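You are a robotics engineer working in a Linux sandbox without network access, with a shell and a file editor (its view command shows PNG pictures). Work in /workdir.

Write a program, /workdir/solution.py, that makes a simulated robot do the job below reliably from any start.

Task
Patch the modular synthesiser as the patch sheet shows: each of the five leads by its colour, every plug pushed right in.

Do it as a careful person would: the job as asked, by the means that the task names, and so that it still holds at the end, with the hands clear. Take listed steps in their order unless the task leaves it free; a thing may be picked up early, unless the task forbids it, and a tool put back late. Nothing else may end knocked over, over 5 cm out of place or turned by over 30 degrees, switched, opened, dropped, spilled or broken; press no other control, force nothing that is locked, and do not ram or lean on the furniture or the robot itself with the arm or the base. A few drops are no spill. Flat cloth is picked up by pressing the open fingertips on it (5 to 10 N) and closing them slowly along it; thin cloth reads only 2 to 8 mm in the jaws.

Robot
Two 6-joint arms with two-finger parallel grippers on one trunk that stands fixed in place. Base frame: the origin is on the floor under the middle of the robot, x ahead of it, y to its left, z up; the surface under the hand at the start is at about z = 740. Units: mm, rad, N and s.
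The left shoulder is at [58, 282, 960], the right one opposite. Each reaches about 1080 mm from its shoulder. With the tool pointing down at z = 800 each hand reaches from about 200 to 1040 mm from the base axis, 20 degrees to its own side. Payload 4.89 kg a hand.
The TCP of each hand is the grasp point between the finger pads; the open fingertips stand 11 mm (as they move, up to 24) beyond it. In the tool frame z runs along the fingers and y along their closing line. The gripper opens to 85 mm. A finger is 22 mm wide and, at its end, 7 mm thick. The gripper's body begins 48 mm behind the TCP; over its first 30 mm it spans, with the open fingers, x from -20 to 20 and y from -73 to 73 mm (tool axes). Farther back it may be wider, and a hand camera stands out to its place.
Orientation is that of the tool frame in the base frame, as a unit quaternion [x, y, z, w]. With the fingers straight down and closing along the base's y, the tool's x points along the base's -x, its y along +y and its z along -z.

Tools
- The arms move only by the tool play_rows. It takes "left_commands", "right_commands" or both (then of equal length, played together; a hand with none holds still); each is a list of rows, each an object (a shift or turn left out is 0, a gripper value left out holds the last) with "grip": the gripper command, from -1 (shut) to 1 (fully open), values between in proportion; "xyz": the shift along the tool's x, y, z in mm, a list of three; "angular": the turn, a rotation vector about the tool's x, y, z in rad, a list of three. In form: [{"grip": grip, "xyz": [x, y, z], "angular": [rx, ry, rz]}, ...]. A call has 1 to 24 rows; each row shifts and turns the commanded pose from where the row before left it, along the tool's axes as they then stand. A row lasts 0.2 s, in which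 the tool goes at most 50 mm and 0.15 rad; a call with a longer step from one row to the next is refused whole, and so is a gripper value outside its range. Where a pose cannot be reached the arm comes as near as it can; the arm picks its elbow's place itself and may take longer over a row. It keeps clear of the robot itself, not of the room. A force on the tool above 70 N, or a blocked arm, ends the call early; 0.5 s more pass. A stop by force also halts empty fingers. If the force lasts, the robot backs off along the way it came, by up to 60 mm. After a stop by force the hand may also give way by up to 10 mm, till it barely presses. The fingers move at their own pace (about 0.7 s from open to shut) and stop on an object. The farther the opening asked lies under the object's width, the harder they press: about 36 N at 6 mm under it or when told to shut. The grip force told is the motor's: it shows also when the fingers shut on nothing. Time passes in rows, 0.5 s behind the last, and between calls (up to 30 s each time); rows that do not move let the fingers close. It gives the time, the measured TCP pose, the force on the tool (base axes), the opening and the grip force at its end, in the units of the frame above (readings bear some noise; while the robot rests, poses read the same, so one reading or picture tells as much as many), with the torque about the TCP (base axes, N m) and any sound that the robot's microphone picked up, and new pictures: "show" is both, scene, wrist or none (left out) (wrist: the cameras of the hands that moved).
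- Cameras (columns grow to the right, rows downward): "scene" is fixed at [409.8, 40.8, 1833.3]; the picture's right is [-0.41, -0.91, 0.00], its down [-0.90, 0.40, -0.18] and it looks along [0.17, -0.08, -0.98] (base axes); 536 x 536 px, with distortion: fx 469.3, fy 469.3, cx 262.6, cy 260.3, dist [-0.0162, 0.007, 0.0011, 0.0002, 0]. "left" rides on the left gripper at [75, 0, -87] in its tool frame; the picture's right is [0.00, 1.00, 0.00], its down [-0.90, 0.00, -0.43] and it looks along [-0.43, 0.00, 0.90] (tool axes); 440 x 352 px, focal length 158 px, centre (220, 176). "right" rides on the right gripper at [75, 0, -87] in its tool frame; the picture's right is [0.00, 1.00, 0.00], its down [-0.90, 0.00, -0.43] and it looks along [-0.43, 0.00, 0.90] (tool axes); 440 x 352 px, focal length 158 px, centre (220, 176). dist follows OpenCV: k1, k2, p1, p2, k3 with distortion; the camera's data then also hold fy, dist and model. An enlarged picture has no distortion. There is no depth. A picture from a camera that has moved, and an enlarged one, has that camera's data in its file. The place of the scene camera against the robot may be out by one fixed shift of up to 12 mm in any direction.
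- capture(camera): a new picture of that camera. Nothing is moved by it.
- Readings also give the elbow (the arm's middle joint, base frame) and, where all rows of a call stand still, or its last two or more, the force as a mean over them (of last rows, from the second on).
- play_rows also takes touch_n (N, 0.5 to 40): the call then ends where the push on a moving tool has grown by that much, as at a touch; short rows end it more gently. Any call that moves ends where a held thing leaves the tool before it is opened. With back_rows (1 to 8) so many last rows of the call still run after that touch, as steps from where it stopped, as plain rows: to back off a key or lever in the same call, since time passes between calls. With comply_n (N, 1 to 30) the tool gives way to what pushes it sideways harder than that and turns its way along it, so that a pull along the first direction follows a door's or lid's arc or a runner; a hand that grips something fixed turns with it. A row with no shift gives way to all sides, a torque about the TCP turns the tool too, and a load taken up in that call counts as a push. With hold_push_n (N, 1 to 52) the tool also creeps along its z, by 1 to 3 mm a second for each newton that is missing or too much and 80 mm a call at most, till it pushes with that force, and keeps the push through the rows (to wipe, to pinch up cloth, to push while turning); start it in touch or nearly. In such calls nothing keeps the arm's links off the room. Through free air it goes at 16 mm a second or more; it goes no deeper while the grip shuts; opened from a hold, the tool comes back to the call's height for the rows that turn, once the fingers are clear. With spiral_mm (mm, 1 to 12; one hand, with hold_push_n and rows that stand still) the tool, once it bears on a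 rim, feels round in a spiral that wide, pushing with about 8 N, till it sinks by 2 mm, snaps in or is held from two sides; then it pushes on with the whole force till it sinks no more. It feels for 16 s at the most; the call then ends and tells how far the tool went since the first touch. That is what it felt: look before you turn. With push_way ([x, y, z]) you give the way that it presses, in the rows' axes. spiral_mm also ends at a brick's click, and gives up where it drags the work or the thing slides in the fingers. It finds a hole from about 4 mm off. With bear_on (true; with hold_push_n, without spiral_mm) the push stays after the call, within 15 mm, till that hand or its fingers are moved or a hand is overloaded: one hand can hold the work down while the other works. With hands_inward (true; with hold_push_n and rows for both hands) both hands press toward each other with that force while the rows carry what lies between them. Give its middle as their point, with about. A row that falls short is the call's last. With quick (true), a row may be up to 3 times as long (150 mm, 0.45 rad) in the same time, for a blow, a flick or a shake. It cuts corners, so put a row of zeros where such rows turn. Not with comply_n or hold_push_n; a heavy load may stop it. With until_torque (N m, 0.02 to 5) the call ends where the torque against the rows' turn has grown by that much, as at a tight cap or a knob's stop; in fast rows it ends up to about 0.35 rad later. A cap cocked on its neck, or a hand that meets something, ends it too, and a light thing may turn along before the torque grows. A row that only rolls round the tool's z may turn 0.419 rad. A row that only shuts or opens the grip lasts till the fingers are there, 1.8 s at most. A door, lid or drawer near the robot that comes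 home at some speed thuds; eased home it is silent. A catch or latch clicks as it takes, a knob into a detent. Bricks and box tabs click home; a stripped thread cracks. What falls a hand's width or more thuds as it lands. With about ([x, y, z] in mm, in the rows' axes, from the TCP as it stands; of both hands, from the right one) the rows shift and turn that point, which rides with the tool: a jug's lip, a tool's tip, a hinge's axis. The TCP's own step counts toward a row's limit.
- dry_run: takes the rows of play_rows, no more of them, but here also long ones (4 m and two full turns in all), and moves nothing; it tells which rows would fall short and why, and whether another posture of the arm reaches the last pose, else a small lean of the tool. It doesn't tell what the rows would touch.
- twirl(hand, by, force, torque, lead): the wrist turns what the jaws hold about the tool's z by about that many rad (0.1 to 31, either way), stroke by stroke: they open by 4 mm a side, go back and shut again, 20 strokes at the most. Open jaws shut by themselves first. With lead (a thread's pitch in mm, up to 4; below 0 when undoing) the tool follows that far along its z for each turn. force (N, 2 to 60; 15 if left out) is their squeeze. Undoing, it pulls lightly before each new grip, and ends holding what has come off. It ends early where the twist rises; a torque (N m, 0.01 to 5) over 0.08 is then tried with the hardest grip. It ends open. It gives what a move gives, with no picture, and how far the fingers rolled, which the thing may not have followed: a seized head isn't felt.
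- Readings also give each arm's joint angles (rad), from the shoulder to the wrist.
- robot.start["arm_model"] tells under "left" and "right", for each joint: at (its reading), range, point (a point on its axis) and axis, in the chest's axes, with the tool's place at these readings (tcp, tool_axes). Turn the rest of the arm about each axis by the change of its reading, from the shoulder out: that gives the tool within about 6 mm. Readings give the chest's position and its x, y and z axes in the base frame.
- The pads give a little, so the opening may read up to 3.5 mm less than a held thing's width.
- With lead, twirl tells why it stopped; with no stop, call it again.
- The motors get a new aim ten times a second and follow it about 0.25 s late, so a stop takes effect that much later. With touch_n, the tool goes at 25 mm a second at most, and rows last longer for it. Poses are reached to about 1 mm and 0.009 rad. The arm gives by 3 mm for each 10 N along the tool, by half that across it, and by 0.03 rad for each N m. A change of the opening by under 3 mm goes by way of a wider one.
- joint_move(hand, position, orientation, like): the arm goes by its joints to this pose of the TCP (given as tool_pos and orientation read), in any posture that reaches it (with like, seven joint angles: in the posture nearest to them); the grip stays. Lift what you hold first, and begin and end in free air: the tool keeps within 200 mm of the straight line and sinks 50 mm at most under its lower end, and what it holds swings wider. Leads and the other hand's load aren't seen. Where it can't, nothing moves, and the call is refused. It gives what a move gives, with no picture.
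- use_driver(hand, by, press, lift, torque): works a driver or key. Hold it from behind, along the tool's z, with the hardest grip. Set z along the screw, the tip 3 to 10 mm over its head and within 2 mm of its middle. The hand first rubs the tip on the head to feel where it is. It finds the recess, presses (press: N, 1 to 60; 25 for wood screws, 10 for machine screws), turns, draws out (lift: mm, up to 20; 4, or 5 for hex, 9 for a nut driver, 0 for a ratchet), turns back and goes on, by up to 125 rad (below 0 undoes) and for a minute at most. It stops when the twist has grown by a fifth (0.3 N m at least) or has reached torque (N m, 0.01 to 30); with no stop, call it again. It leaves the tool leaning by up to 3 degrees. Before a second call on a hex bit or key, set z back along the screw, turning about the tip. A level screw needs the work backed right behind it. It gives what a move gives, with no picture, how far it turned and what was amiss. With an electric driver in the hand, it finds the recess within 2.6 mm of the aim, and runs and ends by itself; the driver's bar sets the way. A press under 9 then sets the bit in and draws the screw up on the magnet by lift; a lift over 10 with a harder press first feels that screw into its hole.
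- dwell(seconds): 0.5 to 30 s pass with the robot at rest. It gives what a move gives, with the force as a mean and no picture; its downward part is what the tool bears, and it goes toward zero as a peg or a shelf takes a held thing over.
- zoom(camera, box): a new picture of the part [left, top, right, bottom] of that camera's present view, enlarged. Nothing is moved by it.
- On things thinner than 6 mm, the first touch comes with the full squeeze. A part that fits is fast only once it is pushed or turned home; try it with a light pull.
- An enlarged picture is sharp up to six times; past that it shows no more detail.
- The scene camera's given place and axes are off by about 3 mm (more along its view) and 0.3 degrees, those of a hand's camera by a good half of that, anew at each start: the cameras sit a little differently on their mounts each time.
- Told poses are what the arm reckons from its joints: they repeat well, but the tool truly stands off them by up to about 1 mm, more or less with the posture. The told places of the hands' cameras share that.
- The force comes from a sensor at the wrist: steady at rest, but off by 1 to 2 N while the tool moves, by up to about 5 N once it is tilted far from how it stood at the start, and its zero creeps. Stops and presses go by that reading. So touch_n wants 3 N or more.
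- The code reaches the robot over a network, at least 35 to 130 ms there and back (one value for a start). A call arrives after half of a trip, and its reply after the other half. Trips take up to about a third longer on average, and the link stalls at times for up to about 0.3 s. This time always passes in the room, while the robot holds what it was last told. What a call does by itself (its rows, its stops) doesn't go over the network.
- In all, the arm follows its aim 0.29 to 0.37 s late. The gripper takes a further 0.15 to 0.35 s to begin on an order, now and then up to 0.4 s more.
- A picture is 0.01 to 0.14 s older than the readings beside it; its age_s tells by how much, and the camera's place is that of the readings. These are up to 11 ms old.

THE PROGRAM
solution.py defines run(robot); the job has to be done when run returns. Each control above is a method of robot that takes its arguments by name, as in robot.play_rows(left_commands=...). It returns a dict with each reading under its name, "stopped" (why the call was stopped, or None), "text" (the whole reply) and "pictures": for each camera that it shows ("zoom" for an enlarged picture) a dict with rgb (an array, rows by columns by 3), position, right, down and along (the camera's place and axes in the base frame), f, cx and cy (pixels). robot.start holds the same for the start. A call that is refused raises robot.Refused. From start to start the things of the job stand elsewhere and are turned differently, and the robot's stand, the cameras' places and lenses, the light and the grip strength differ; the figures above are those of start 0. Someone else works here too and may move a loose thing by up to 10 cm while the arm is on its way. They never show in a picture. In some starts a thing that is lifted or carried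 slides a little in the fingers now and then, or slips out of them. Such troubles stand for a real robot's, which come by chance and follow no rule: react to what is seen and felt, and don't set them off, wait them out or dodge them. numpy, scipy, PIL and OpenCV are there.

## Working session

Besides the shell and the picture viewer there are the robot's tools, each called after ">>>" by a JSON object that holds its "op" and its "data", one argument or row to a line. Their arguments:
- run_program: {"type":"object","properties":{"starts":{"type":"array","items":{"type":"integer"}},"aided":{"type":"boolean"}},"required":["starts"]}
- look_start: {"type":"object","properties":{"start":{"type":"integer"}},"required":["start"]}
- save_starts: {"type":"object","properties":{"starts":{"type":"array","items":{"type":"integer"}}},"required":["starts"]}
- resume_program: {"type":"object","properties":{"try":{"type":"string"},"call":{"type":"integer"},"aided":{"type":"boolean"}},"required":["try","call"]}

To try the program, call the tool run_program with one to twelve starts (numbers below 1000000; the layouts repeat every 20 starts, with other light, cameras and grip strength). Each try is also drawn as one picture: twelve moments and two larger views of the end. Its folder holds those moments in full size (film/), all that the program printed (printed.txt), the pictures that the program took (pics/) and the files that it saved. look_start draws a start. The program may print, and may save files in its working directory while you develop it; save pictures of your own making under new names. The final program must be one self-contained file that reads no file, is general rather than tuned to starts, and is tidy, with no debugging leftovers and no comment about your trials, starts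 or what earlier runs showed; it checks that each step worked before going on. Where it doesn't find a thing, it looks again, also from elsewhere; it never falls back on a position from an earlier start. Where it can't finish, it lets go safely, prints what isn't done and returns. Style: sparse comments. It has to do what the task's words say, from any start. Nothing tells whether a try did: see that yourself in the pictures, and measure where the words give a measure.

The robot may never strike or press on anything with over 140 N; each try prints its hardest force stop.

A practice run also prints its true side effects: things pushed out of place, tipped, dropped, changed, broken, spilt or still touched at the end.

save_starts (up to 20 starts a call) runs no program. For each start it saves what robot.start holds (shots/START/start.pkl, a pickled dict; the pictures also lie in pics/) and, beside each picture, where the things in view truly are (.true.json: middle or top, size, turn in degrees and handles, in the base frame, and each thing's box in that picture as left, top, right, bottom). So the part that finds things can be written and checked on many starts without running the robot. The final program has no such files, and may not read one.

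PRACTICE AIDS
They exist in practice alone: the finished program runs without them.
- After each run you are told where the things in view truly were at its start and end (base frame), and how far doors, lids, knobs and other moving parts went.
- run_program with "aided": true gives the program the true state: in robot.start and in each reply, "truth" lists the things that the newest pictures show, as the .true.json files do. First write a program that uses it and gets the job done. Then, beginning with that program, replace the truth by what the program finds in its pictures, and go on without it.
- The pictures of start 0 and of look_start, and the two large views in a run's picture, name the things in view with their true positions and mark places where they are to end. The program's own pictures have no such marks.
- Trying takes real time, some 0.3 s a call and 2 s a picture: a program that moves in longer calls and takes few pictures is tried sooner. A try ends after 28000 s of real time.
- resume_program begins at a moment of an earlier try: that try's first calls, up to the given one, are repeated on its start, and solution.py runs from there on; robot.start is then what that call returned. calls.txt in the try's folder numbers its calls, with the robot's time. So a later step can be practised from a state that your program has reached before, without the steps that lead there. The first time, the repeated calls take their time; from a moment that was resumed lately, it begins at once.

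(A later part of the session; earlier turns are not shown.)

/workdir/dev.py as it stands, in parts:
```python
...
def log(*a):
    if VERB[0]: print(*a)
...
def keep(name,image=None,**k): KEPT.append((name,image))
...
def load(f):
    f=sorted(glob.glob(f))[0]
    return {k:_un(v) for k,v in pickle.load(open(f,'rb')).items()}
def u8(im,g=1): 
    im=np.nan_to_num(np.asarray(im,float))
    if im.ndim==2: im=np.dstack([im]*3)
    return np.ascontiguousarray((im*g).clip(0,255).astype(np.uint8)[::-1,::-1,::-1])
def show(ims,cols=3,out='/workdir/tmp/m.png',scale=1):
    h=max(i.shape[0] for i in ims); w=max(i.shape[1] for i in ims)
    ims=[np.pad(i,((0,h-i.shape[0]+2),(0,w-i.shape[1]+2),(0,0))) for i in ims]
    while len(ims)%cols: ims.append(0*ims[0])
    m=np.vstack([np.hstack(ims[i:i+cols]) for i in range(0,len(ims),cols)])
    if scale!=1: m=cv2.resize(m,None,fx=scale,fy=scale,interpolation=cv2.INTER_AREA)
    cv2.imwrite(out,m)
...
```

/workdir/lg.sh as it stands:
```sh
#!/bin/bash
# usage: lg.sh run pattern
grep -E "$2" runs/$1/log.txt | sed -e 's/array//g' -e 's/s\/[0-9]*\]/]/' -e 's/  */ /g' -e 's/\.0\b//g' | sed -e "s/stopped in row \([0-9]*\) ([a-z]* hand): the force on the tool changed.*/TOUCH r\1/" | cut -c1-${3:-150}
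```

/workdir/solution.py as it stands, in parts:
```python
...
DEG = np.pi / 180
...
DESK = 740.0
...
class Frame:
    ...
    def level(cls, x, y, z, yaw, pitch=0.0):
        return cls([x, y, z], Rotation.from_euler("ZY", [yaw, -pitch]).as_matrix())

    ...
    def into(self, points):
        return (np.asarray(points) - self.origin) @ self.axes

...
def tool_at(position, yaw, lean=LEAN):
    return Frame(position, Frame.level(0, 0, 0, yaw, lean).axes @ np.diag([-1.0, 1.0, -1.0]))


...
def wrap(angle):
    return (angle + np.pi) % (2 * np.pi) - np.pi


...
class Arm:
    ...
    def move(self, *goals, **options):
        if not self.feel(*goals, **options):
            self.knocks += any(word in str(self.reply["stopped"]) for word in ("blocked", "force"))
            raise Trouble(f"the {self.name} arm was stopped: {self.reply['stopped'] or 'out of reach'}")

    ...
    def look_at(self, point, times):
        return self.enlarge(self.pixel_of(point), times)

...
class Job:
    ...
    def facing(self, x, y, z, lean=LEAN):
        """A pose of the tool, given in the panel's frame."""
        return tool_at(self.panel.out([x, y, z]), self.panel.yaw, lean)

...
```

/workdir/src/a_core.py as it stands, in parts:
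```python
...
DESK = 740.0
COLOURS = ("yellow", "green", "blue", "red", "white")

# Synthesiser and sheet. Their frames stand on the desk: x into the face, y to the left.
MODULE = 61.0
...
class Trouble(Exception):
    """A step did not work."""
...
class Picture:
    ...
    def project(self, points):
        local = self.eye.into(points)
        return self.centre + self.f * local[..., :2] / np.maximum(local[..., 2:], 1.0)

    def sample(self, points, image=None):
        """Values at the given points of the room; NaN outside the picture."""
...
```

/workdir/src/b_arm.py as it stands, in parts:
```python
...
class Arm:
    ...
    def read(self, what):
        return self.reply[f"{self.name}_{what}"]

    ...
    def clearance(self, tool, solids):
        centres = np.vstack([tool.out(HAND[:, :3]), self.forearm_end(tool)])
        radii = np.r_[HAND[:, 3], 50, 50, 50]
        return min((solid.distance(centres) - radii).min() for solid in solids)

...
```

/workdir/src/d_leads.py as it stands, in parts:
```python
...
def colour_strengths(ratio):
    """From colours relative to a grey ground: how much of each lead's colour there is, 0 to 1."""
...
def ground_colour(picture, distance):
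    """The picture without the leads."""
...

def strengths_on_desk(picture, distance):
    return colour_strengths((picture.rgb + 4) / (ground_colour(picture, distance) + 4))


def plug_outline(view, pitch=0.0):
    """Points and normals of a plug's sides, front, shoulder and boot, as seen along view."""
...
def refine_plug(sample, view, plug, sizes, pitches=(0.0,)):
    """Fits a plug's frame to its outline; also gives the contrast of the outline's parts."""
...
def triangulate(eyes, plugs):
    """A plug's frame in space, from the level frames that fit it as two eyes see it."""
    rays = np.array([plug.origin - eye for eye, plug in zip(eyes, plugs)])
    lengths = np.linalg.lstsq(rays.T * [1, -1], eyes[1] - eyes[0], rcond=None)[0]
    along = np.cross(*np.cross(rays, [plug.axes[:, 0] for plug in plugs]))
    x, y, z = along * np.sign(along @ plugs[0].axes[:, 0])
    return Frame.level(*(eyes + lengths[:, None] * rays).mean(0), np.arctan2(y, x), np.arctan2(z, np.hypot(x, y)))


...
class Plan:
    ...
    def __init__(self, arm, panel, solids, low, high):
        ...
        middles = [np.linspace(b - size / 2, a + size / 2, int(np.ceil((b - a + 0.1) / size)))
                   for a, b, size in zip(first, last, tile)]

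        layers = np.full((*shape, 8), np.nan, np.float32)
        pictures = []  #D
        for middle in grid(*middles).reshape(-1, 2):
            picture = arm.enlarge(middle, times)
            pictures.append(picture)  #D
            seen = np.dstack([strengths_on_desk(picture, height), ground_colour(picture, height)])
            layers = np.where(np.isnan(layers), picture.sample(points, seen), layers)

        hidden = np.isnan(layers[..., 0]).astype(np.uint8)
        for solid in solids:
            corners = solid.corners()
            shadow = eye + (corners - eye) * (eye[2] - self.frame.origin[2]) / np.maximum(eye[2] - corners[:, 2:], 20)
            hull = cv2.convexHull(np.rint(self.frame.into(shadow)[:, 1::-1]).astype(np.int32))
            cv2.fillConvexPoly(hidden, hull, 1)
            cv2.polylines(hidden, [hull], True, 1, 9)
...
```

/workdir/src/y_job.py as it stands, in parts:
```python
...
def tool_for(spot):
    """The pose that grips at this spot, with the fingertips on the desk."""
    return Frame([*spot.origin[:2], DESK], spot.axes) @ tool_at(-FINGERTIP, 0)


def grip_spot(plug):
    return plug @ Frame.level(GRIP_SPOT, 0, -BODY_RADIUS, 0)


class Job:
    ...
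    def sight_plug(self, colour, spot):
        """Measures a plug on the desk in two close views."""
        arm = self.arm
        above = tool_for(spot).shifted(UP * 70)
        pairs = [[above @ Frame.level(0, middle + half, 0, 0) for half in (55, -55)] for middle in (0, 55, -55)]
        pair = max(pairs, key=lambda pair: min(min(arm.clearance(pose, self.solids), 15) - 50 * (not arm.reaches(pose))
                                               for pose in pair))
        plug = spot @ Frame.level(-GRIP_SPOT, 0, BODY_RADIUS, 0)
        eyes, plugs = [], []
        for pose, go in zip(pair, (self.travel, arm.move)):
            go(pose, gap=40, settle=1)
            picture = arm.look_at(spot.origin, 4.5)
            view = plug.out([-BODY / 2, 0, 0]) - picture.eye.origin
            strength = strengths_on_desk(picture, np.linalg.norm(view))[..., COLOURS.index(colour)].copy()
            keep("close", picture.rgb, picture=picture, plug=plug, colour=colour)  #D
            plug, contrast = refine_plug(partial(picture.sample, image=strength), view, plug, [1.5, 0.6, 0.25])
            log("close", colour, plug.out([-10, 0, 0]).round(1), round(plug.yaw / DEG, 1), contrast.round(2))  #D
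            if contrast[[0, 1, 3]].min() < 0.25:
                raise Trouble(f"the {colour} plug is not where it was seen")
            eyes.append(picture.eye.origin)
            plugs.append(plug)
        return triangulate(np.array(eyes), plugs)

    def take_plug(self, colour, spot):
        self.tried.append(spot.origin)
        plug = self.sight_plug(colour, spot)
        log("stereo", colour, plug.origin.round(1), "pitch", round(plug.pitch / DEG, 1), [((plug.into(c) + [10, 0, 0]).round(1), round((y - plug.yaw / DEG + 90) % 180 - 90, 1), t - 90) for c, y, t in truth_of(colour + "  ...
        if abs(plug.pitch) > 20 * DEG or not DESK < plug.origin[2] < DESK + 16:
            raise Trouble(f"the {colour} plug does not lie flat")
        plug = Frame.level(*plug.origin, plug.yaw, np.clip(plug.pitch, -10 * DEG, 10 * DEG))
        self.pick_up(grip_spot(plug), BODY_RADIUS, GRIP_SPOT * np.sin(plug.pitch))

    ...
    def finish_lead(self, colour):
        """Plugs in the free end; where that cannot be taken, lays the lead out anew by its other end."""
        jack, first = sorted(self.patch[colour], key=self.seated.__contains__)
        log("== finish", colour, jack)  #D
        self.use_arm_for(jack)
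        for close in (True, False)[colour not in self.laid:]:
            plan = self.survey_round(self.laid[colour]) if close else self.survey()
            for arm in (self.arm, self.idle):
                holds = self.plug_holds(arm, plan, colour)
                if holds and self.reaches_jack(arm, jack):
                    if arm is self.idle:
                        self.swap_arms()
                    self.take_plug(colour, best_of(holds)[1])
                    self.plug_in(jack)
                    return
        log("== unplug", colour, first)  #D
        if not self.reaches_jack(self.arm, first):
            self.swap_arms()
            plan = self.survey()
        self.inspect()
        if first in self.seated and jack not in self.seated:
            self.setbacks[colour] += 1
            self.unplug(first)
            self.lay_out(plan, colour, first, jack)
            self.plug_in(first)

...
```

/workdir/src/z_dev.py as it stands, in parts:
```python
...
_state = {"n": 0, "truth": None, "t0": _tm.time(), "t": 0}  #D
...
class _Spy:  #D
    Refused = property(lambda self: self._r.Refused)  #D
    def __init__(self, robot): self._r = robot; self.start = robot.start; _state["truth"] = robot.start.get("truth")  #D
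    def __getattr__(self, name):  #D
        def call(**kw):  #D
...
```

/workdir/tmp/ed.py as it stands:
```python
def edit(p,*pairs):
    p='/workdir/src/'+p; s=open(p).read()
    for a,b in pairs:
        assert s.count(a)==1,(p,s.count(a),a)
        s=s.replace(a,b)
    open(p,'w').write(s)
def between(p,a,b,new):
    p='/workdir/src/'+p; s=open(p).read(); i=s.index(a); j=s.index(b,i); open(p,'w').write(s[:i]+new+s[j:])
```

```bash
cd /workdir && sed -i 's/round((y - plug.yaw \/ DEG + 90) % 180 - 90, 1)/round((y - plug.yaw \/ DEG + 90) % 180 - 90)/' src/y_job.py; ./lg.sh 012_start5 "." 150 | grep -vE "hold |\] plug " | awk '/== begin red False/{f=1} f{print} /== finish red/{exit}' | head -90; for s in 3 10; do ./lg.sh 012_start$s fit_panel | sed -e 's/.*fit_panel//' -e 's/max.*//' | tr '\n' ' '; echo; done
```

```text
[92 86] == begin red False -4 [808. 338. 744.] -150
[93 94] . l 22 [810.6 338.9 837.8] -150 F [-1.5 -1.5 0.4] gap 20.3 
[94 95] . l 2 [810.5 339.1 787.9] -150 F [-1.6 -1.6 -0.1] gap 11.2 
[95 96] . l 3 [810.7 339.1 772.3] -150 F [-1.3 -1.2 0.3] gap 11.2 {'touch_n': 6} 
[96 98] . l 8 [810.7 339.1 767.3] -150 F [-1.7 -1.6 1.5] gap 11.2 {'touch_n': 4} TOUCH r7
[96 98] touch height 0.6 rise 0
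[97 100] . l 1 [810.8 339.2 767.4] -150 F [-1.4 -1.3 0.7] gap 2.5 
[98 101] . l 3 [810.9 339.1 836.8] -150 F [-1.5 -1.5 -0.1] gap 2.5 
[99 107] . l 24 [ 660. 344.1 1124.9] -2 F [ 0.5 -4.3 -15.1] gap 2.5 
[100 108] . l 2 [ 661.4 345.8 1191.9] -2 F [0.4 0.1 0.6] gap 2.5 
[101 110] . l 9 [ 461.8 397.8 1192.3] -2 F [ 0.7 -0.2 0.6] gap 2.5 
[102 115] . l 21 [453.4 59.3 776.6] -1 F [0.6 0.5 1.5] gap 2.5 
[103 116] . l 1 [453.3 59.3 776.7] -1 F [0.5 0. 1. ] gap 10.8 
[104 118] . l 3 [418.5 59.4 837.9] -1 F [0.7 0.2 0.5] gap 10.8 
[105 121] . l 13 [ 702.4 332.8 1219.4] -2 F [ 0.2 -0.1 0. ] gap 85.1 
[117 121] keep k018_plan
[117 121] == begin red True 7.2 [471. 357. 740.] 140
[118 129] . l 22 [437.7 315.4 837.1] 140 F [0. 1.9 1. ] gap 40.5 
[119 129] keep k019_close
[119 129] close red [464.6 368.8 745. ] 149.1 [ 0.23 0.82 0.29 -0. ]
[119 129] !! TROUBLE the red plug is not where it was seen
[120 134] . l 22 [ 637.1 274.5 1221.4] -2 F [ 0.3 -0.1 -0.2] gap 85.1 
[132 134] keep k020_plan
[132 134] == begin red True 6.7 [437. 54. 740.] -176
[133 142] . l 24 [454.9 -43.2 854.1] -169 F [-1. -0.6 0.1] gap 39.5 
[134 143] . l 2 [448.2 -56.3 838.7] -176 F [-1.2 -0.2 0.2] gap 40.1 
[135 143] keep k021_close
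[135 143] close red [427. 54.6 745. ] -176.6 [0.85 0.93 0.62 0.86]
[136 144] . l 4 [438. 54.2 836.7] -176 F [-0.7 -0.4 0. ] gap 40.1 
[137 144] keep k022_close
[137 144] close red [426.7 53. 745. ] -175.9 [0.9 0.95 0.65 0.94]
[137 144] stereo red [419. 52.4 747.1] pitch 0.9 [(([-1.1, -0.8, -2. ]), np.float64(-1.1), 0)]
[138 146] . l 2 [445. 54.8 789.1] -176 F [-0.6 -0.1 0.4] gap 16.7 
[139 147] . l 3 [443.9 54.1 772.2] -175 F [-1.1 -0.2 0.5] gap 16.7 {'touch_n': 6} 
[140 149] . l 8 [444.1 53.8 766.8] -175 F [-1.1 -0.5 1.1] gap 16.7 {'touch_n': 4} TOUCH r6
[140 149] touch height 0.1 rise -0.3
[141 150] . l 1 [444.1 53.8 766.9] -175 F [-1.4 -0.2 0.9] gap 10.1 
[142 150] keep k023_h0
[142 150] inhand h0 [(([-1.1, 0.7, -0.4]), 0, 90)]
[143 152] . l 3 [444.1 54. 836.5] -175 F [-1.1 -0.1 0. ] gap 10.1 
[144 157] . l 24 [ 469.8 53.4 1052.8] -17 F [ 0.4 -0.5 0.6] gap 10.1 
[145 159] . l 6 [ 472.4 53.5 1191.3] -2 F [0.5 0. 0.2] gap 10.1 
[146 162] . l 10 [ 523.9 282.8 1192.6] -2 F [0.8 0. 0.5] gap 10.1 
[147 165] . l 16 [518.7 81.5 945. ] -2 F [0.7 0. 0.6] gap 10.1 
[147 165] lay 94 [438. 254. 742.]
[148 167] . l 4 [583.4 60.7 910.6] -2 F [0.5 0.1 0.8] gap 10.1 
[149 167] keep k024_front
[149 167] front 0.72
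[150 168] . l 4 [623. 74.5 862.6] -2 F [ 0.4 -0.3 1.3] gap 10.1 
[151 168] keep k025_jacks
[152 170] . l 3 [622.6 44.3 863.4] -1 F [0.9 0.3 0.6] gap 10.1 
[153 170] keep k026_jacks
[154 171] . l 2 [623.1 59.7 864.1] -1 F [ 0.3 -0.2 0.6] gap 10.1 
[155 171] keep k027_jacks
[155 171] !! TROUBLE jack 7 was not seen
[156 173] . l 7 [443.6 84.8 838. ] -1 F [0.8 0.4 0.5] gap 10.1 
[157 176] . l 14 [443.1 84.5 772.1] -2 F [ 1. -0.1 1.3] gap 10.1 {'touch_n': 6} 
[158 178] . l 1 [443. 84.6 771.4] -2 F [ 0.5 -0.1 0.7] gap 18.4 
[159 179] . l 3 [408.3 85.2 832. ] -2 F [ 0.6 -0.4 0.4] gap 18.4 
[160 181] . l 8 [ 428.9 40.2 1070.2] 0 F [0.5 0.1 0.9] gap 85.1 
[161 181] keep k028_wide
[161 181] panel [733. 75.5 740. ] 1.7 0.91 [([732, 75, 812], -179, 0)]
[162 184] . l 6 [571.4 160.4 919.9] 2 F [0.5 0. 1.2] gap 85.1 
[164 185] . l 5 [575.4 -19.4 919.4] 2 F [0.5 0.3 0.6] gap 85.1 
[165 185] fit_panel [-2.42 0.01 1.38 -0.14] max 0.35 [[0, 2, 3, 5, 6], [5, 6, 7, 8, 9, 10, 11]]
[166 187] . l 6 [647.8 180.2 931.8] 1 F [ 0.8 -0.3 0.8] gap 85.1 
[167 187] keep k029_final
[168 189] . l 5 [652.1 26.9 930.8] 1 F [0.9 0.1 0.4] gap 85.1 
[169 189] keep k030_final
[169 189] inspect {1: -0.8, 4: -0.5}
[170 192] . l 10 [ 639.6 314.3 1221.4] 2 F [ 0.1 -0.2 0.1] gap 85.1 
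[182 192] keep k031_plan
[182 192] == begin red True 6.9 [445. 77. 740.] -8
[183 197] . l 11 [450.2 131.4 835.8] -7 F [ 0.3 -0.4 1.3] gap 40.1 
[184 197] keep k032_close
[184 197] close red [463. 76. 745.] -7.2 [0.76 0.71 0. 0.82]
[185 198] . l 4 [434.5 22.4 837.4] -8 F [ 0.3 -0.3 0.9] gap 40.1 
[186 198] keep k033_close
[186 198] close red [465.1 81. 745. ] -28.2 [0.82 0.8 0.39 0.64]
[186 198] stereo red [471.3 75.7 747. ] pitch -17 [(([ 0.3, -0.1, -0.9]), np.float64(11.5), -19)]
[187 200] . l 3 [452.2 81.2 788.2] -14 F [ 0.3 -0.5 0.6] gap 17.3 
[188 201] . l 3 [450.9 81.1 772.9] -14 F [ 0.9 -0.5 1. ] gap 17.3 {'touch_n': 6} 
[189 203] . l 9 [450.8 81.3 766.8] -14 F [ 0.5 -0.4 0.7] gap 17.3 {'touch_n': 4} TOUCH r7
[189 203] touch height 0.1 rise 3.9
[190 204] . l 1 [450.6 81.1 771.2] -14 F [ 0.6 -0.3 0.4] gap 17.3 
[191 205] . l 1 [450.7 81.1 771.2] -15 F [ 0.5 -0.7 0.6] gap 10.1 
[192 205] keep k034_h0
[192 205] inhand h0 [(([ 0.2, -0.1, 1.7]), 13, 71)]
[193 207] . l 3 [450.9 80.8 841.1] -15 F [ 0.7 -0.1 0.2] gap 10.1 
[194 210] . l 12 [ 461.3 80.2 1191. ] 2 F [ 0.7 0.2 -0.1] gap 10.1 
 [-2.23 -0.45 1.04 -0. ]   [-0.35 0.07 -0.09 -0.28]   [-0.38 -0.18 -0.08 -0.04]   [ 0.79 0.19 0.06 -0.04]   [-0.21 0.05 -0.05 -0.03]   [-0.85 -2.07 -0.11 0.04]   [ 0.18 -0.09 -0.11 -0.01]   [ 0.28 -0.05 0.01 -0.01]   [-0.08 0.21 -0. 0. ]   [ 0.09 0.05 -0.14 -0.02]   [ 0.04 0.1 -0.08 0.01]   [ 0.08 -0.05 -0.04 0. ]  
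 [-1.33 0.94 0.81 0.01]   [-0.13 0.18 -0.12 0.02]   [ 0.23 -0.06 0.01 -0.02]   [-0.32 -0.14 0.02 -0.01]   [-0.24 0.05 0.08 -0.01]   [-0.3 0.96 -0.05 0.1 ]   [-0.27 0.07 -0.03 0.02]   [-0.03 -0.27 -0. 0. ]   [-0.46 -0.12 -0.21 0.07]   [ 0.18 0.22 -0.04 0.01]   [-0.18 -0.03 -0.02 0. ]  
```

```bash
cd /workdir && cat > tmp/v2.py <<'E'
exec(open('dev.py').read())
a=cv2.imread('runs/012_start5/k017_plan.jpg')[60:412,180:620]
b=cv2.resize(cv2.imread('runs/012_start5/k018_plan.jpg'),None,fx=0.5,fy=0.5,interpolation=cv2.INTER_AREA)
f3=[f for f in sorted(glob.glob('runs/012_start3/k*.jpg'))]
ims=[a,b,cv2.imread('runs/012_start5/k019_close.jpg'),cv2.imread('runs/012_start5/k033_close.jpg')]
import re
L=open('runs/012_start3/log.txt').read()
k=re.findall(r'keep (k\d+_close)',L[:L.index('TROUBLE')])[-1]; ims.append(cv2.imread(f'runs/012_start3/{k}.jpg'))
k=re.findall(r'keep (k\d+_plan)',L[:L.index('== unplug')])[-2]; ims.append(cv2.imread(f'runs/012_start3/{k}.jpg'))
show([np.clip(i*1.5,0,255).astype(np.uint8) for i in ims],3)
E
python3 tmp/v2.py; ./lg.sh 012_start3 "." 150 | grep -B12 -m1 "== unplug" | grep -E "hold|plug|lay";  ./lg.sh 012_start3 "." 150 | grep -B12 -A12 -m1 "TROUBLE" | grep -E "plug white|close w|=="; ./lg.sh 012_start5 "plug red"; python3 - <<'E'
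exec(open('/workdir/dev.py').read())
for k in ('k017','k018','k019','k020'):
    d=load(f'runs/012_start5/{k}*.pkl'); print(k,[(t['centre'],t['yaw'],t['tilt']) for t in d['truth'] if 'red patch plug' in t['name'] or 'modular' in t['name']])
E
```

```text
[198 206] plug yellow [372.9 165.3 745. ] -107 [0.96 0.94 0.67 0.83]
[198 206] hold right [376. 177. 740.] room 8.5 clear 92 turn -161 False 0
[198 206] plug yellow [372.9 165.3 745. ] -107 [0.96 0.94 0.67 0.83]
[198 206] hold left [376. 177. 740.] room 8.5 clear 92 turn -108 True 0
[211 209] == unplug yellow 0
[336 346] plug white [ 631.5 -180.8 745. ] 34 [0.9 0.9 0.78 1. ]
[336 346] plug white [ 606.6 -163.4 745. ] 29 [0.91 0.88 0.81 0.95]
[336 346] == begin white True 8.1 [ 621. -188. 740.] 34
[338 351] close white [ 633.2 -182. 745. ] 31.8 [0.7 0.17 0.76 0.96]
[351 354] plug white [ 607.5 -163.6 745. ] 29 [0.95 0.95 0.85 0.99]
[351 354] plug white [ 631.9 -181.1 745. ] 35 [0.96 0.94 0.85 0.97]
[351 354] == begin white True 7.5 [ 596. -170. 740.] 29
[353 359] close white [ 608.2 -164.4 745. ] 27.3 [0.84 0.56 0.66 0.92]
[27 17] plug red [850.8 319. 745. ] 30 [0.97 0.83 0.8 0.99]
[27 17] plug red [832.1 352.3 745. ] 29 [0.94 0.9 0.7 0.99]
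[92 86] plug red [851.1 318.7 745. ] 29 [0.97 0.95 0.6 0.98]
[92 86] plug red [832.3 351.9 745. ] 29 [0.97 0.79 0.87 0.99]
[117 121] plug red [423.3 52.4 745. ] -175 [0.98 0.99 0.72 0.99]
[117 121] plug red [461.5 364.9 745. ] 140 [0.97 0.96 0.82 0.92]
[132 134] plug red [463. 366.4 745. ] 144 [0.99 0.98 0.86 0.94]
[132 134] plug red [424.4 53.3 745. ] -176 [0.98 1. 0.8 0.99]
[182 192] plug red [499.6 213. 745. ] 39 [0.98 0.97 0.81 0.95]
[182 192] plug red [457.4 75.2 745. ] -8 [0.91 0.86 0.84 0.97]
[224 243] plug red [458. 212.4 745. ] 83 [0.98 0.98 0.81 0.96]
k017 [([833.0, 351.0, 745.0], 120.0, 90), ([852.0, 318.0, 745.0], 120.0, 90)]
k018 [([430.0, 54.0, 745.0], -87.0, 90), ([468.0, 364.0, 752.0], -174.0, 62)]
k019 [([430.0, 54.0, 745.0], -87.0, 90), ([468.0, 364.0, 752.0], -174.0, 62)]
k020 [([430.0, 54.0, 745.0], -87.0, 90), ([468.0, 364.0, 752.0], -174.0, 62)]
```

View /workdir/tmp/m.png

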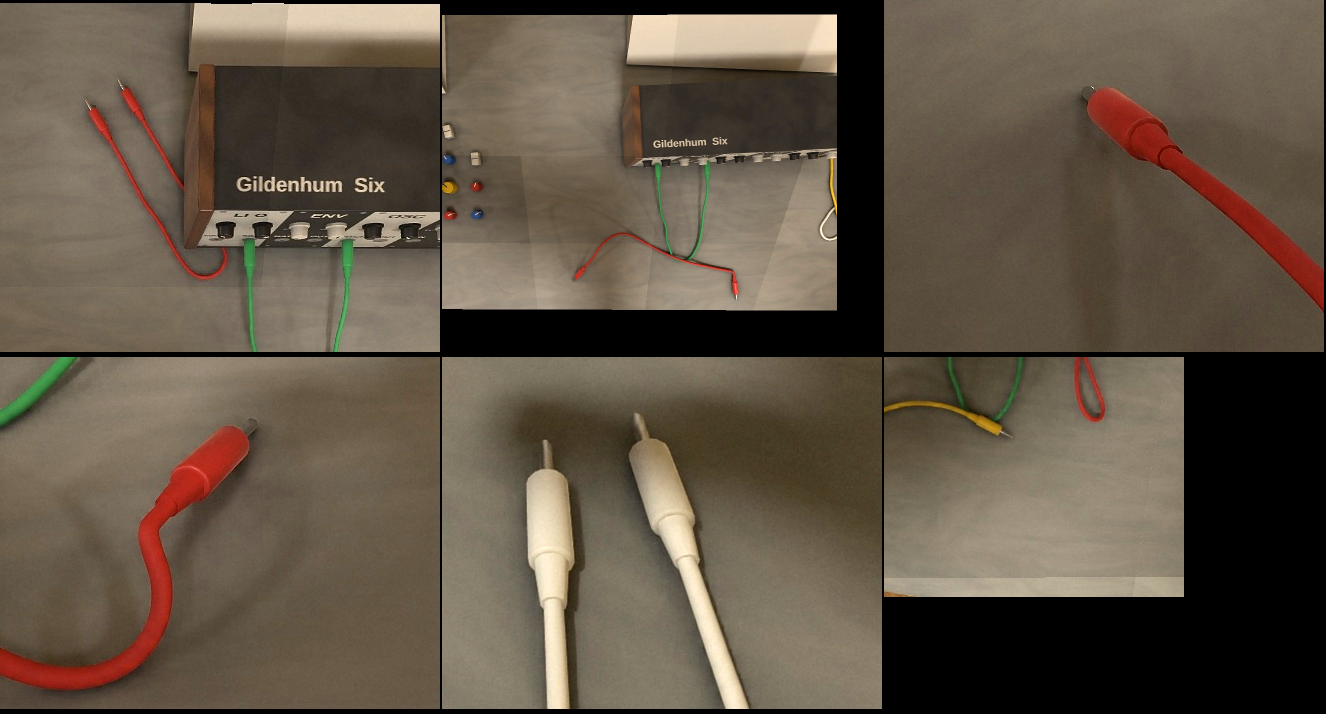

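```bash
cd /workdir && cat > tmp/t2.py <<'E'
exec(open('dev.py').read())
import json
for s in range(20):
    al=[]
    for f in glob.glob(f'shots/{s}/pics/*.true.json'):
        j=json.load(open(f)); j=j if isinstance(j,list) else j.get('things',j); al+=j
    c=[t for t in al if 'modular' in t['name']][0]; yaw=wrap(2*(c['yaw']+90)*DEG)/2
    P=Frame.level(*c['centre'][:2],740,yaw)@Frame.level(-50,0,0,0)
    out=set()
    for t in al:
        if 'patch plug' in t['name']:
            pts=P.into(Frame.level(*t['centre'],(t['yaw']-90)*DEG).out(np.outer(np.arange(-200,24,2),[1,0,0])))
            dep=np.minimum(np.minimum(pts[:,0]+2,112-pts[:,0]),195-abs(pts[:,1])).max()
            if dep>-8: out.add((t['name'][0],round(dep)))
    ys=[P.into(t['centre'])[1] for t in al if 'patch plug' in t['name']]
    print(s,sorted(out),round(min(ys)),round(max(ys)),end=' ; ')
E
python3 tmp/t2.py; echo; ./lg.sh 011_start5 "." 120 | awk '/== begin red False -4.4/{f=1} f{print} /== begin red True/{exit}' | grep " \. " | sed -n 6,9p; ./lg.sh 011_start5 "fit_panel" 60 | head -5
cat > tmp/exp_tail.py <<'E'

def _run(robot):
    job = Job(robot); arm = job.arm
    job.panel = Frame.level(745, 72, DESK, -1 * DEG) @ Frame.level(-50.2, 0, 0, 0)
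    P = job.panel
    arm.move(job.facing(-150, 300, 250), gap=85)
    for k, (x, y, z, yaw) in enumerate(((-130, 300, 85, -40), (-30, 360, 85, -75))):
        arm.move(tool_at(P.out([x, y, z]), yaw * DEG, 50 * DEG), settle=1)
        p = arm.look_at(P.out([15, 180, 5]), 5)
        keep("low", p.rgb, picture=p, panel=P)
E
cat src/*.py tmp/exp_tail.py > solution.py
```

```text
0 [] -430 333 ; 1 [] -439 385 ; 2 [] -395 313 ; 3 [] -413 362 ; 4 [] -425 292 ; 5 [('r', -3), ('r', 24)] -330 372 ; 6 [] -447 353 ; 7 [] -419 338 ; 8 [] -405 365 ; 
[111 120] . l 3 [805.7 338. 837. ] -150 F [-1.3 -1.5 -0.3] gap 2.1 
[112 125] . l 22 [ 661.2 343.2 1191.2] -1 F [0.6 0. 0.2] gap 2.5 
[113 128] . l 11 [ 418.1 242. 1190.6] -2 F [0.1 0.1 0.4] gap 2.5 
[114 133] . l 21 [410.5 -99.3 776.3] -1 F [0.1 0.3 0.7] gap 2.5 
[11 11] fit_panel [-1.52 -0.52 1.67 -0.02] max 0.48 [[0, 1, 
[42 42] fit_panel [ 0.17 -0.1 -0.19 -0.22] max 0.18 [[1, 2, 
[65 69] fit_panel [ 0.1 -0.11 0. -0.04] max 0.05 [[0, 1, 2, 
[144 163] fit_panel [ 1.64 5.11 -0.15 -0.8 ] max 0.15 [[3, 5
[184 204] fit_panel [ 0.12 -0.15 -0.03 -0.12] max 0.08 [[3, Traceback (most recent call last):
  File "/workdir/tmp/t2.py", line 7, in <module>
    c=[t for t in al if 'modular' in t['name']][0]; yaw=wrap(2*(c['yaw']+90)*DEG)/2
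      ~~~~~~~~~~~~~~~~~~~~~~~~~~~~~~~~~~~~~~~~~^^^
IndexError: list index out of range
```

>>> {"op": "resume_program", "data": {
  "try": "012_start5",
  "call": 15,
  "aided": true
}}

```text
start 5: the program crashed; ended at 17 s after 0 calls; force stops 0; side effects: none; picture: runs/013_start5/film.png
truly, at the start (base frame, mm): yellow patch lead middle [643.0, -166.0, 744.0]; yellow patch plug middle [755.0, -146.0, 745.0], turned 90.0 degrees; yellow patch plug middle [755.0, -184.0, 745.0], turned 90.0 degrees; green patch lead middle [762.0, 481.0, 742.0]; green patch plug middle [869.0, 442.0, 745.0], turned 60.0 degrees; green patch plug middle [850.0, 409.0, 745.0], turned 60.0 degrees; blue patch lead middle [746.0, -270.0, 742.0]; blue patch plug middle [845.0, -212.0, 745.0], turned 107.0 degrees; blue patch plug middle [856.0, -248.0, 745.0], turned 107.0 degrees; red patch lead middle [745.0, 279.0, 742.0]; red patch plug middle [833.0, 351.0, 745.0], turned 120.0 degrees; red patch plug middle [852.0, 318.0, 745.0], turned 120.0 degrees; white patch lead middle [589.0, -179.0, 743.0]; white patch plug middle [692.0, -229.0, 745.0], turned 57.0 degrees; white patch plug middle [670.0, -257.0, 745.0], turned 58.0 degrees; modular synthesiser middle [745.0, 72.0, 812.0], turned -91.0 degrees
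truly, at the end (base frame, mm): yellow patch lead middle [643.0, -166.0, 744.0]; yellow patch plug middle [755.0, -146.0, 745.0], turned 90.0 degrees; yellow patch plug middle [755.0, -184.0, 745.0], turned 90.0 degrees; green patch lead middle [762.0, 481.0, 742.0]; green patch plug middle [869.0, 442.0, 745.0], turned 60.0 degrees; green patch plug middle [850.0, 409.0, 745.0], turned 60.0 degrees; blue patch lead middle [746.0, -270.0, 742.0]; blue patch plug middle [845.0, -212.0, 745.0], turned 107.0 degrees; blue patch plug middle [856.0, -248.0, 745.0], turned 107.0 degrees; red patch lead middle [745.0, 279.0, 742.0]; red patch plug middle [833.0, 351.0, 745.0], turned 120.0 degrees; red patch plug middle [852.0, 318.0, 745.0], turned 120.0 degrees; white patch lead middle [589.0, -179.0, 743.0]; white patch plug middle [692.0, -229.0, 745.0], turned 57.0 degrees; white patch plug middle [670.0, -257.0, 745.0], turned 58.0 degrees
Traceback (most recent call last):
  File "solution.py", line 1206, in run
    def run(robot): _run(_Spy(robot))  #D
                    ~~~~^^^^^^^^^^^^^
  File "solution.py", line 1209, in _run
    job = Job(robot); arm = job.arm
  File "solution.py", line 650, in __init__
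    self.arm, self.idle = Arm(robot, "left"), Arm(robot, "right")
                          ~~~^^^^^^^^^^^^^^^
  File "solution.py", line 146, in __init__
    self.lens = Picture(robot.start["pictures"][name], self.correction)
                        ~~~~~~~~~~~~~~~~~~~~~~~^^^^^^
KeyError: 'left'
```

```bash
cd /workdir && python3 - <<'E'
exec(open('tmp/ed.py').read())
edit('z_dev.py',('''    def __init__(self, robot): self._r = robot; self.start = robot.start; _state["truth"] = robot.start.get("truth")  #D
''','''    def __init__(self, robot):  #D
        self._r = robot; self.start = dict(robot.start); _state["truth"] = robot.start.get("truth")  #D
        if "left" not in self.start.get("pictures", {}): self.start["pictures"] = {c: robot.capture(camera=c)["pictures"][c] for c in ("left", "right")}  #D
'''))
E
sed -i "s/for s in range(20):/for s in range(9,20):/; s/    c=\[t for t in al if 'modular' in t\['name'\]\]\[0\]/    if not any('modular' in t['name'] for t in al): print(s,'nosynth'); continue\n&/" tmp/t2.py; python3 tmp/t2.py; cat src/*.py tmp/exp_tail.py > solution.py
```

```text
9 nosynth
10 [] -374 327 ; 11 [] -383 350 ; 12 [] -430 373 ; 13 [] -424 366 ; 14 nosynth
15 [] -371 383 ; 16 [] -350 324 ; 17 [] -436 373 ; 18 [] -400 318 ; 19 [] -420 357 ; 
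```

>>> {"op": "resume_program", "data": {
  "try": "012_start5",
  "call": 15
}}

```text
start 5: the program ran to its end; ended at 24 s after 7 calls; force stops 0; side effects: none; picture: runs/014_start5/film.png
truly, at the start (base frame, mm): yellow patch lead middle [643.0, -166.0, 744.0]; yellow patch plug middle [755.0, -146.0, 745.0], turned 90.0 degrees; yellow patch plug middle [755.0, -184.0, 745.0], turned 90.0 degrees; green patch lead middle [762.0, 481.0, 742.0]; green patch plug middle [869.0, 442.0, 745.0], turned 60.0 degrees; green patch plug middle [850.0, 409.0, 745.0], turned 60.0 degrees; blue patch lead middle [746.0, -270.0, 742.0]; blue patch plug middle [845.0, -212.0, 745.0], turned 107.0 degrees; blue patch plug middle [856.0, -248.0, 745.0], turned 107.0 degrees; red patch lead middle [745.0, 279.0, 742.0]; red patch plug middle [833.0, 351.0, 745.0], turned 120.0 degrees; red patch plug middle [852.0, 318.0, 745.0], turned 120.0 degrees; white patch lead middle [589.0, -179.0, 743.0]; white patch plug middle [692.0, -229.0, 745.0], turned 57.0 degrees; white patch plug middle [670.0, -257.0, 745.0], turned 58.0 degrees; modular synthesiser middle [745.0, 72.0, 812.0], turned -91.0 degrees
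truly, at the end (base frame, mm): yellow patch lead middle [643.0, -166.0, 744.0]; yellow patch plug middle [755.0, -146.0, 745.0], turned 90.0 degrees; yellow patch plug middle [755.0, -184.0, 745.0], turned 90.0 degrees; green patch lead middle [762.0, 481.0, 742.0]; green patch plug middle [869.0, 442.0, 745.0], turned 60.0 degrees; green patch plug middle [850.0, 409.0, 745.0], turned 60.0 degrees; blue patch lead middle [746.0, -270.0, 742.0]; blue patch plug middle [845.0, -212.0, 745.0], turned 107.0 degrees; blue patch plug middle [856.0, -248.0, 745.0], turned 107.0 degrees; red patch lead middle [745.0, 279.0, 742.0]; red patch plug middle [833.0, 351.0, 745.0], turned 120.0 degrees; red patch plug middle [852.0, 318.0, 745.0], turned 120.0 degrees; white patch lead middle [589.0, -179.0, 743.0]; white patch plug middle [692.0, -229.0, 745.0], turned 57.0 degrees; white patch plug middle [670.0, -257.0, 745.0], turned 58.0 degrees; red mixer knob middle [645.0, 562.0, 749.0], turned -112.0 degrees
```

```bash
cd /workdir && cat > tmp/v2.py <<'E'
exec(open('dev.py').read())
show([cv2.resize(u8(255*(load(f)['picture'].rgb/255)**0.55),None,fx=1.4,fy=1.4) for f in sorted(glob.glob('runs/014_start5/k*.pkl'))],2)
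E
python3 tmp/v2.py
```

```text
(no output)
```

View /workdir/tmp/m.png

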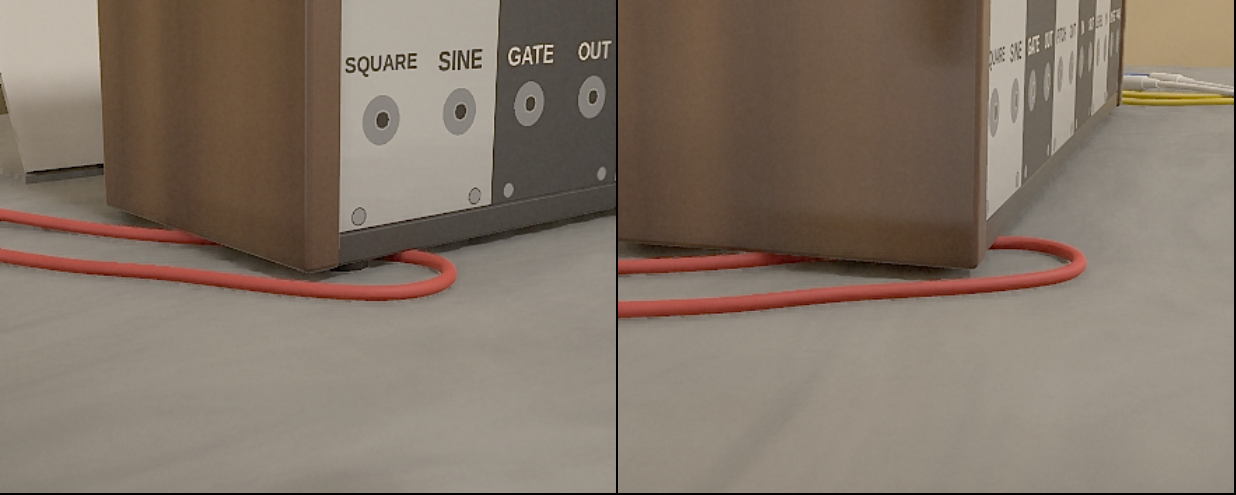

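```bash
cd /workdir && cat > tmp/v4.py <<'E'
exec(open('dev.py').read())
import re
L=open('runs/012_start3/log.txt').read()
k=re.findall(r'keep (k\d+_close)',L[:L.index('TROUBLE')])[-1]
ims=[]
for f in (f'runs/012_start3/{k}.pkl','runs/011_start5/k082_close.pkl','runs/011_start1/k069_close.pkl'):
    d=load(f); pic=d['picture']; plug=d['plug']; colour=d['colour']
    view=plug.out([-12,0,0])-pic.eye.origin
    ratio=(pic.rgb+4)/(ground_colour(pic,np.linalg.norm(view))+4)
    st=strengths_on_desk(pic,np.linalg.norm(view))[...,COLOURS.index(colour)].copy()
    p,c=refine_plug(lambda q: pic.sample(q,st),view,plug,[1.5,0.6,0.25],np.arange(-30,11,5)*DEG)
    print(c.round(2),p.pitch/DEG,ratio.min(2).max())
    im=np.dstack([st*255]*3); im2=(pic.rgb*1.5).copy()
    for pts,_ in plug_outline(view@p.axes):
        for q in pic.project(p.out(pts)): cv2.circle(im,tuple(q.astype(int).tolist()),2,(255,0,0),-1)
    ims+=[u8(im2),u8(im)]
show(ims[0::2]+ims[1::2],3,scale=0.8)
E
python3 tmp/v4.py
```

```text
[0.88 0.3  0.9  0.95] -24.994635450416176 2.3393583
[0.62 0.85 0.5  0.81] -14.393587374167472 2.0789473
[0.58 0.8  0.61 0.89] -11.32986536972605 1.9971715
```

View /workdir/tmp/m.png

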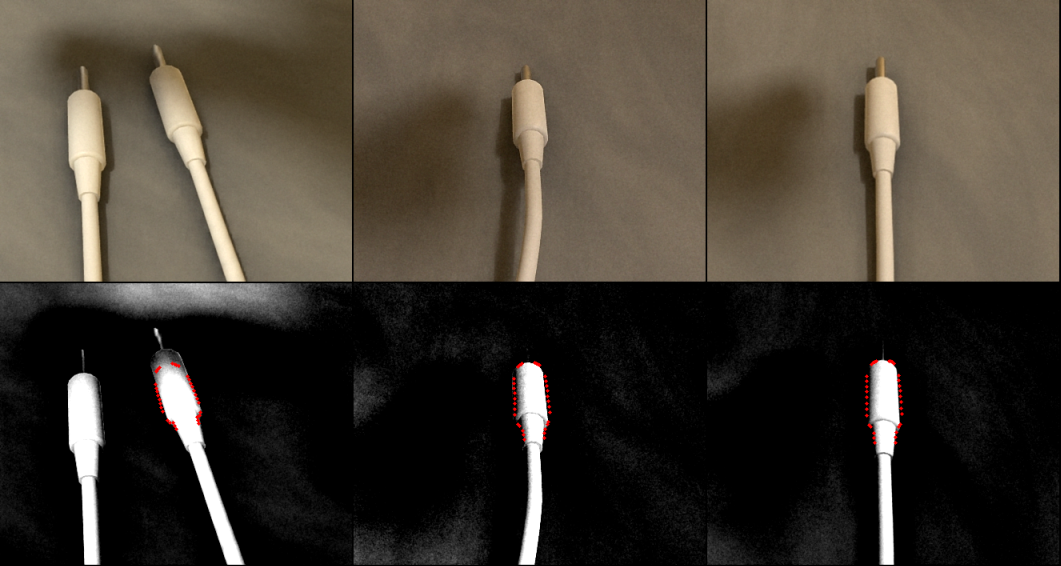

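```bash
cd /workdir && cat > tmp/p3.py <<'E'
exec(open('dev.py').read())
TINTS={"yellow":(0,1,-1),"green":(-1,1,0),"blue":(-1,0,1),"red":(1,-1,0),"white":(1/3,1/3,1/3)}
R={c:[] for c in COLOURS}
for f in sorted(glob.glob('runs/01[12]*/k*_close.pkl')):
    d=load(f); pic=d['picture']; plug=d['plug']; colour=d['colour']
    view=plug.out([-12,0,0])-pic.eye.origin
    st=(np.log(pic.rgb+float(sys.argv[1]))@TINTS[colour]).astype(np.float32)
    p,c=refine_plug(lambda q: pic.sample(q,st),view,plug,[1.5,0.6,0.25],np.arange(-32,13,4)*DEG)
    ts=[t for t in d['truth'] if colour+' patch plug' in t['name']]
    if not ts: continue
    t=min(ts,key=lambda t:np.linalg.norm(p.out([-10,0,0])-t['centre']))
    e=Frame.level(0,0,0,p.yaw).into(np.array(t['centre'])-p.out([-10,0,0])); pit=p.pitch/DEG
    if abs(t['tilt']-90-pit-3)>4 or abs(e).max()>3: print(f[5:],colour,e.round(1),'pitch',round(pit,1),t['tilt']-90,c.round(2))
    if abs(e).max()<5: R[colour].append([*e[:2],pit-(t['tilt']-90),*c])
for c in COLOURS:
    r=np.array(R[c]); print(c,len(r),r.mean(0).round(2),r.std(0).round(2)[:3],r.min(0)[3:].round(2))
E
python3 tmp/p3.py 12
```

```text
011_start1/k033_close.pkl white [-165.3 -802.    -0.6] pitch -3.2 0 [0.73 0.   0.51 0.54]
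011_start6/k038_close.pkl white [ 1.5  0.2 -1.4] pitch -8.2 0 [0.85 0.77 1.16 1.12]
011_start6/k044_close.pkl white [ 1.8  0.1 -1.4] pitch -8.0 0 [0.79 1.06 0.76 0.99]
011_start6/k057_close.pkl yellow [ 15.5 -33.6  35.4] pitch -9.4 -1 [0.01 0.02 0.01 0.01]
012_start3/k068_close.pkl white [ 1.3 -0.  -1.4] pitch -8.0 0 [0.8  0.77 0.94 1.13]
012_start3/k070_close.pkl white [ 1.1  0.5 -1.4] pitch -8.0 0 [0.75 1.02 0.96 1.07]
012_start3/k071_close.pkl white [ 0.5  0.7 -1.3] pitch -7.4 0 [0.85 0.75 1.02 1.13]
012_start3/k077_close.pkl white [ 1.4 -0.7 -1.3] pitch -7.5 0 [0.81 0.68 0.84 0.95]
012_start5/k019_close.pkl red [-4.2  0.4  2.3] pitch -27.9 -28 [0.85 0.76 0.93 1.09]
012_start5/k021_close.pkl red [-3.7  2.2  1.4] pitch 7.8 0 [0.95 0.94 0.91 1.12]
012_start5/k041_close.pkl red [-3.2  0.3  1.8] pitch 4.6 5 [0.91 0.86 0.94 1.04]
012_start5/k042_close.pkl red [-3.8 -2.7  1.9] pitch 5.1 5 [0.85 0.74 0.95 1.03]
yellow 25 [ 0.37 -0.11 -3.3   1.07  1.1   1.24  1.35] [0.68 0.89 1.28] [0.86 0.85 1.05 1.12]
green 26 [-0.31 -0.24 -3.23  0.63  0.59  0.72  0.79] [1.29 1.1  0.79] [0.6  0.53 0.67 0.75]
blue 24 [ 0.03 -0.31 -3.18  0.87  0.9   1.03  1.14] [0.71 1.02 0.9 ] [0.77 0.69 0.81 0.96]
red 31 [-0.68 -0.27 -1.81  0.86  0.8   0.95  1.05] [1.65 1.02 2.18] [0.74 0.63 0.89 1.  ]
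white 26 [ 0.45 -0.44 -5.24  0.79  0.73  0.84  0.96] [0.97 0.78 1.65] [0.6  0.52 0.67 0.7 ]
```

```bash
cd /workdir && cat > tmp/v4.py <<'E'
exec(open('dev.py').read())
TINTS={"yellow":(0,1,-1),"green":(-1,1,0),"blue":(-1,0,1),"red":(1,-1,0),"white":(1/3,1/3,1/3)}
ims=[]
for f in sys.argv[1:]:
    d=load('runs/'+f+'*close.pkl'); pic=d['picture']; plug=d['plug']; colour=d['colour']
    view=plug.out([-12,0,0])-pic.eye.origin
    st=(np.log(pic.rgb+12)@TINTS[colour]).astype(np.float32)
    p,c=refine_plug(lambda q: pic.sample(q,st),view,plug,[1.5,0.6,0.25],np.arange(-32,13,4)*DEG)
    print(c.round(2),p.pitch/DEG,plug.into(p.origin))
    im=(pic.rgb*1.5).copy()
    for pts,_ in plug_outline(view@p.axes):
        for q in pic.project(p.out(pts)): cv2.circle(im,tuple(q.astype(int).tolist()),1,(0,255,255),-1)
    ims+=[u8(im)]
show(ims,3,scale=0.8)
E
python3 tmp/v4.py 012_start5/k021 012_start5/k022 012_start5/k041
```

```text
[0.95 0.94 0.91 1.12] 7.833146705810885 [-1.89122506 -0.82728922  0.        ]
[0.94 0.88 0.96 1.21] -1.8602322733949774 [-0.33349669  1.86112087  0.        ]
[0.91 0.86 0.94 1.04] 4.642755944958547 [ 2.89583239 -1.21938736  0.        ]
```

View /workdir/tmp/m.png

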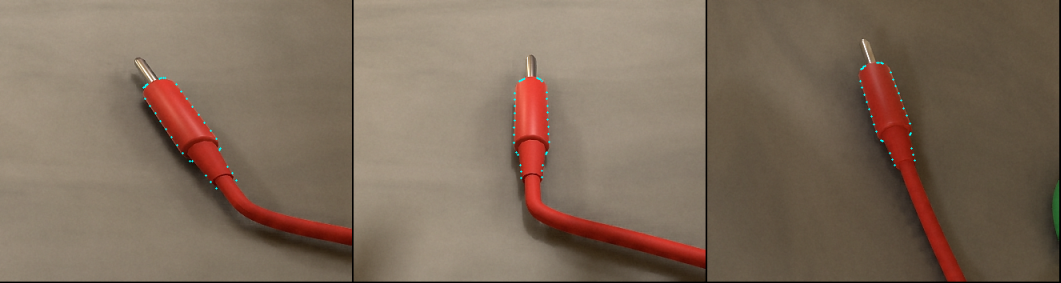

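```bash
cd /workdir && python3 - <<'E'
exec(open('tmp/ed.py').read())
edit('a_core.py',('''COLOURS = ("yellow", "green", "blue", "red", "white")
''','''COLOURS = ("yellow", "green", "blue", "red", "white")
TINTS = dict(zip(COLOURS, np.array([(0, 1, -1), (-1, 1, 0), (-1, 0, 1), (1, -1, 0), (1 / 3,) * 3], np.float32)))
'''))
edit('d_leads.py',('''def strengths_on_desk(picture, distance):
    return colour_strengths((picture.rgb + 4) / (ground_colour(picture, distance) + 4))


''',''),
('''            seen = np.dstack([strengths_on_desk(picture, height), ground_colour(picture, height)])
''','''            ground = ground_colour(picture, height)
            seen = np.dstack([colour_strengths((picture.rgb + 4) / (ground + 4)), ground])
'''),
('from the level frames that fit it as two eyes see it','from the frames that fit it as each of two eyes sees it'))
edit('y_job.py',('''            strength = strengths_on_desk(picture, np.linalg.norm(view))[..., COLOURS.index(colour)].copy()
''','''            tint = np.log(picture.rgb + 12) @ TINTS[colour]
'''),
('''            plug, contrast = refine_plug(partial(picture.sample, image=strength), view, plug, [1.5, 0.6, 0.25])
''','''            plug, contrast = refine_plug(partial(picture.sample, image=tint), view, Frame.level(*plug.origin, plug.yaw),
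                                         [2, 0.7, 0.25], np.arange(-32, 13, 4) * DEG)
'''),
("if contrast[[0, 1, 3]].min() < 0.25:","if contrast.min() < 0.25:"),
('''        if abs(plug.pitch) > 20 * DEG or not DESK < plug.origin[2] < DESK + 16:
            raise Trouble(f"the {colour} plug does not lie flat")
        plug = Frame.level(*plug.origin, plug.yaw, np.clip(plug.pitch, -10 * DEG, 10 * DEG))
''','''        if not (-28 * DEG < plug.pitch < 15 * DEG and DESK < plug.origin[2] < DESK + 18
                and self.arm.clearance(tool_for(grip_spot(plug)), self.solids) > 0):
            raise Trouble(f"the {colour} plug cannot be gripped as it lies")
'''))
E
cat > tmp/l1.py <<'E'
exec(open('dev.py').read())
import re
for r in sorted(sum([glob.glob('runs/'+a) for a in sys.argv[1:]],[])):
    L=open(r+'/log.txt').read().splitlines(); out=[]
    for i,l in enumerate(L):
        m=re.search(r'\] lay (\S+) \[(.*)\]',l)
        if not m: continue
        place=np.array(m.group(2).split(),float)
        low=np.array(re.search(r'\d+ \[([^\]]*)\] \S+ F',L[i-1]).group(1).split(),float)
        rest='\n'.join(L[i:i+90]); f=re.search(r'== finish (\w+)',rest); k=re.search(r'keep (k\d+_plan)',rest)
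        if not f or not k or 'TROUBLE' in rest[:f.start()]: continue
        d=load(f'{r}/{k.group(1)}.pkl'); P=d['panel']; way=np.sign(P.into(place)[1]-P.into(low)[1])
        p=re.search(r'plug '+f.group(1)+r' \[([^\]]*)\] (\S+)',rest[k.start():])
        if not p: out.append('none'); continue
        c=np.array(p.group(1).split(),float); e=P.into(c)-P.into(place)
        out.append(f"{m.group(1)}:{P.into(place)[0]:.0f}({e[0]:.0f},{e[1]*way:.0f},{wrap(float(p.group(2))*DEG-P.yaw)/DEG*way:.0f})")
    print(r[5:],*out)
E
python3 tmp/l1.py '011*' '012*'
```

```text
011_start1 94:-260(13,7,108) 91:-220(4,-33,110) 91:-220(41,-48,114) 94:-258(114,-10,67) 94:-260(16,8,105)
011_start13 91:-261(46,-53,127) 94:-260(68,-17,88) 84:-260(31,37,98) 94:-259(14,8,106) 94:-261(17,5,103)
011_start3 94:-261(39,10,97) 92:-241(80,-16,100)
011_start4 94:-260(41,22,96) 94:-261(58,16,91) 91:-222(22,-1,89) 85:-239(32,27,88) 89:-279(28,20,108)
011_start5 94:-261(48,11,93) 89:-224(27,-59,47) 94:-260(43,-42,51) 94:-241(25,-39,108) 94:-260(20,-17,97)
011_start6 94:-260(119,-48,97) 94:-240(30,-37,107) 94:-241(24,-38,107) 73:-240(44,-6,112) 89:-281(32,-14,110) 67:-260(17,-9,101)
012_start10 94:-260(73,9,84) 94:-260(68,-28,92) 74:-260(37,7,97) 94:-240(79,-22,76) 94:-260(19,-29,105)
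012_start3 94:-261(47,7,94) 94:-261(27,-33,116) 86:-259(60,-42,117) 85:-260(60,-69,110) 92:-240(8,-38,106) 94:-260(8,6,109)
012_start5 94:-261(74,5,85) 94:-261(41,-31,82) 94:-262(50,-39,108) 94:-260(38,-31,106) 84:-240(32,-48,97)
```

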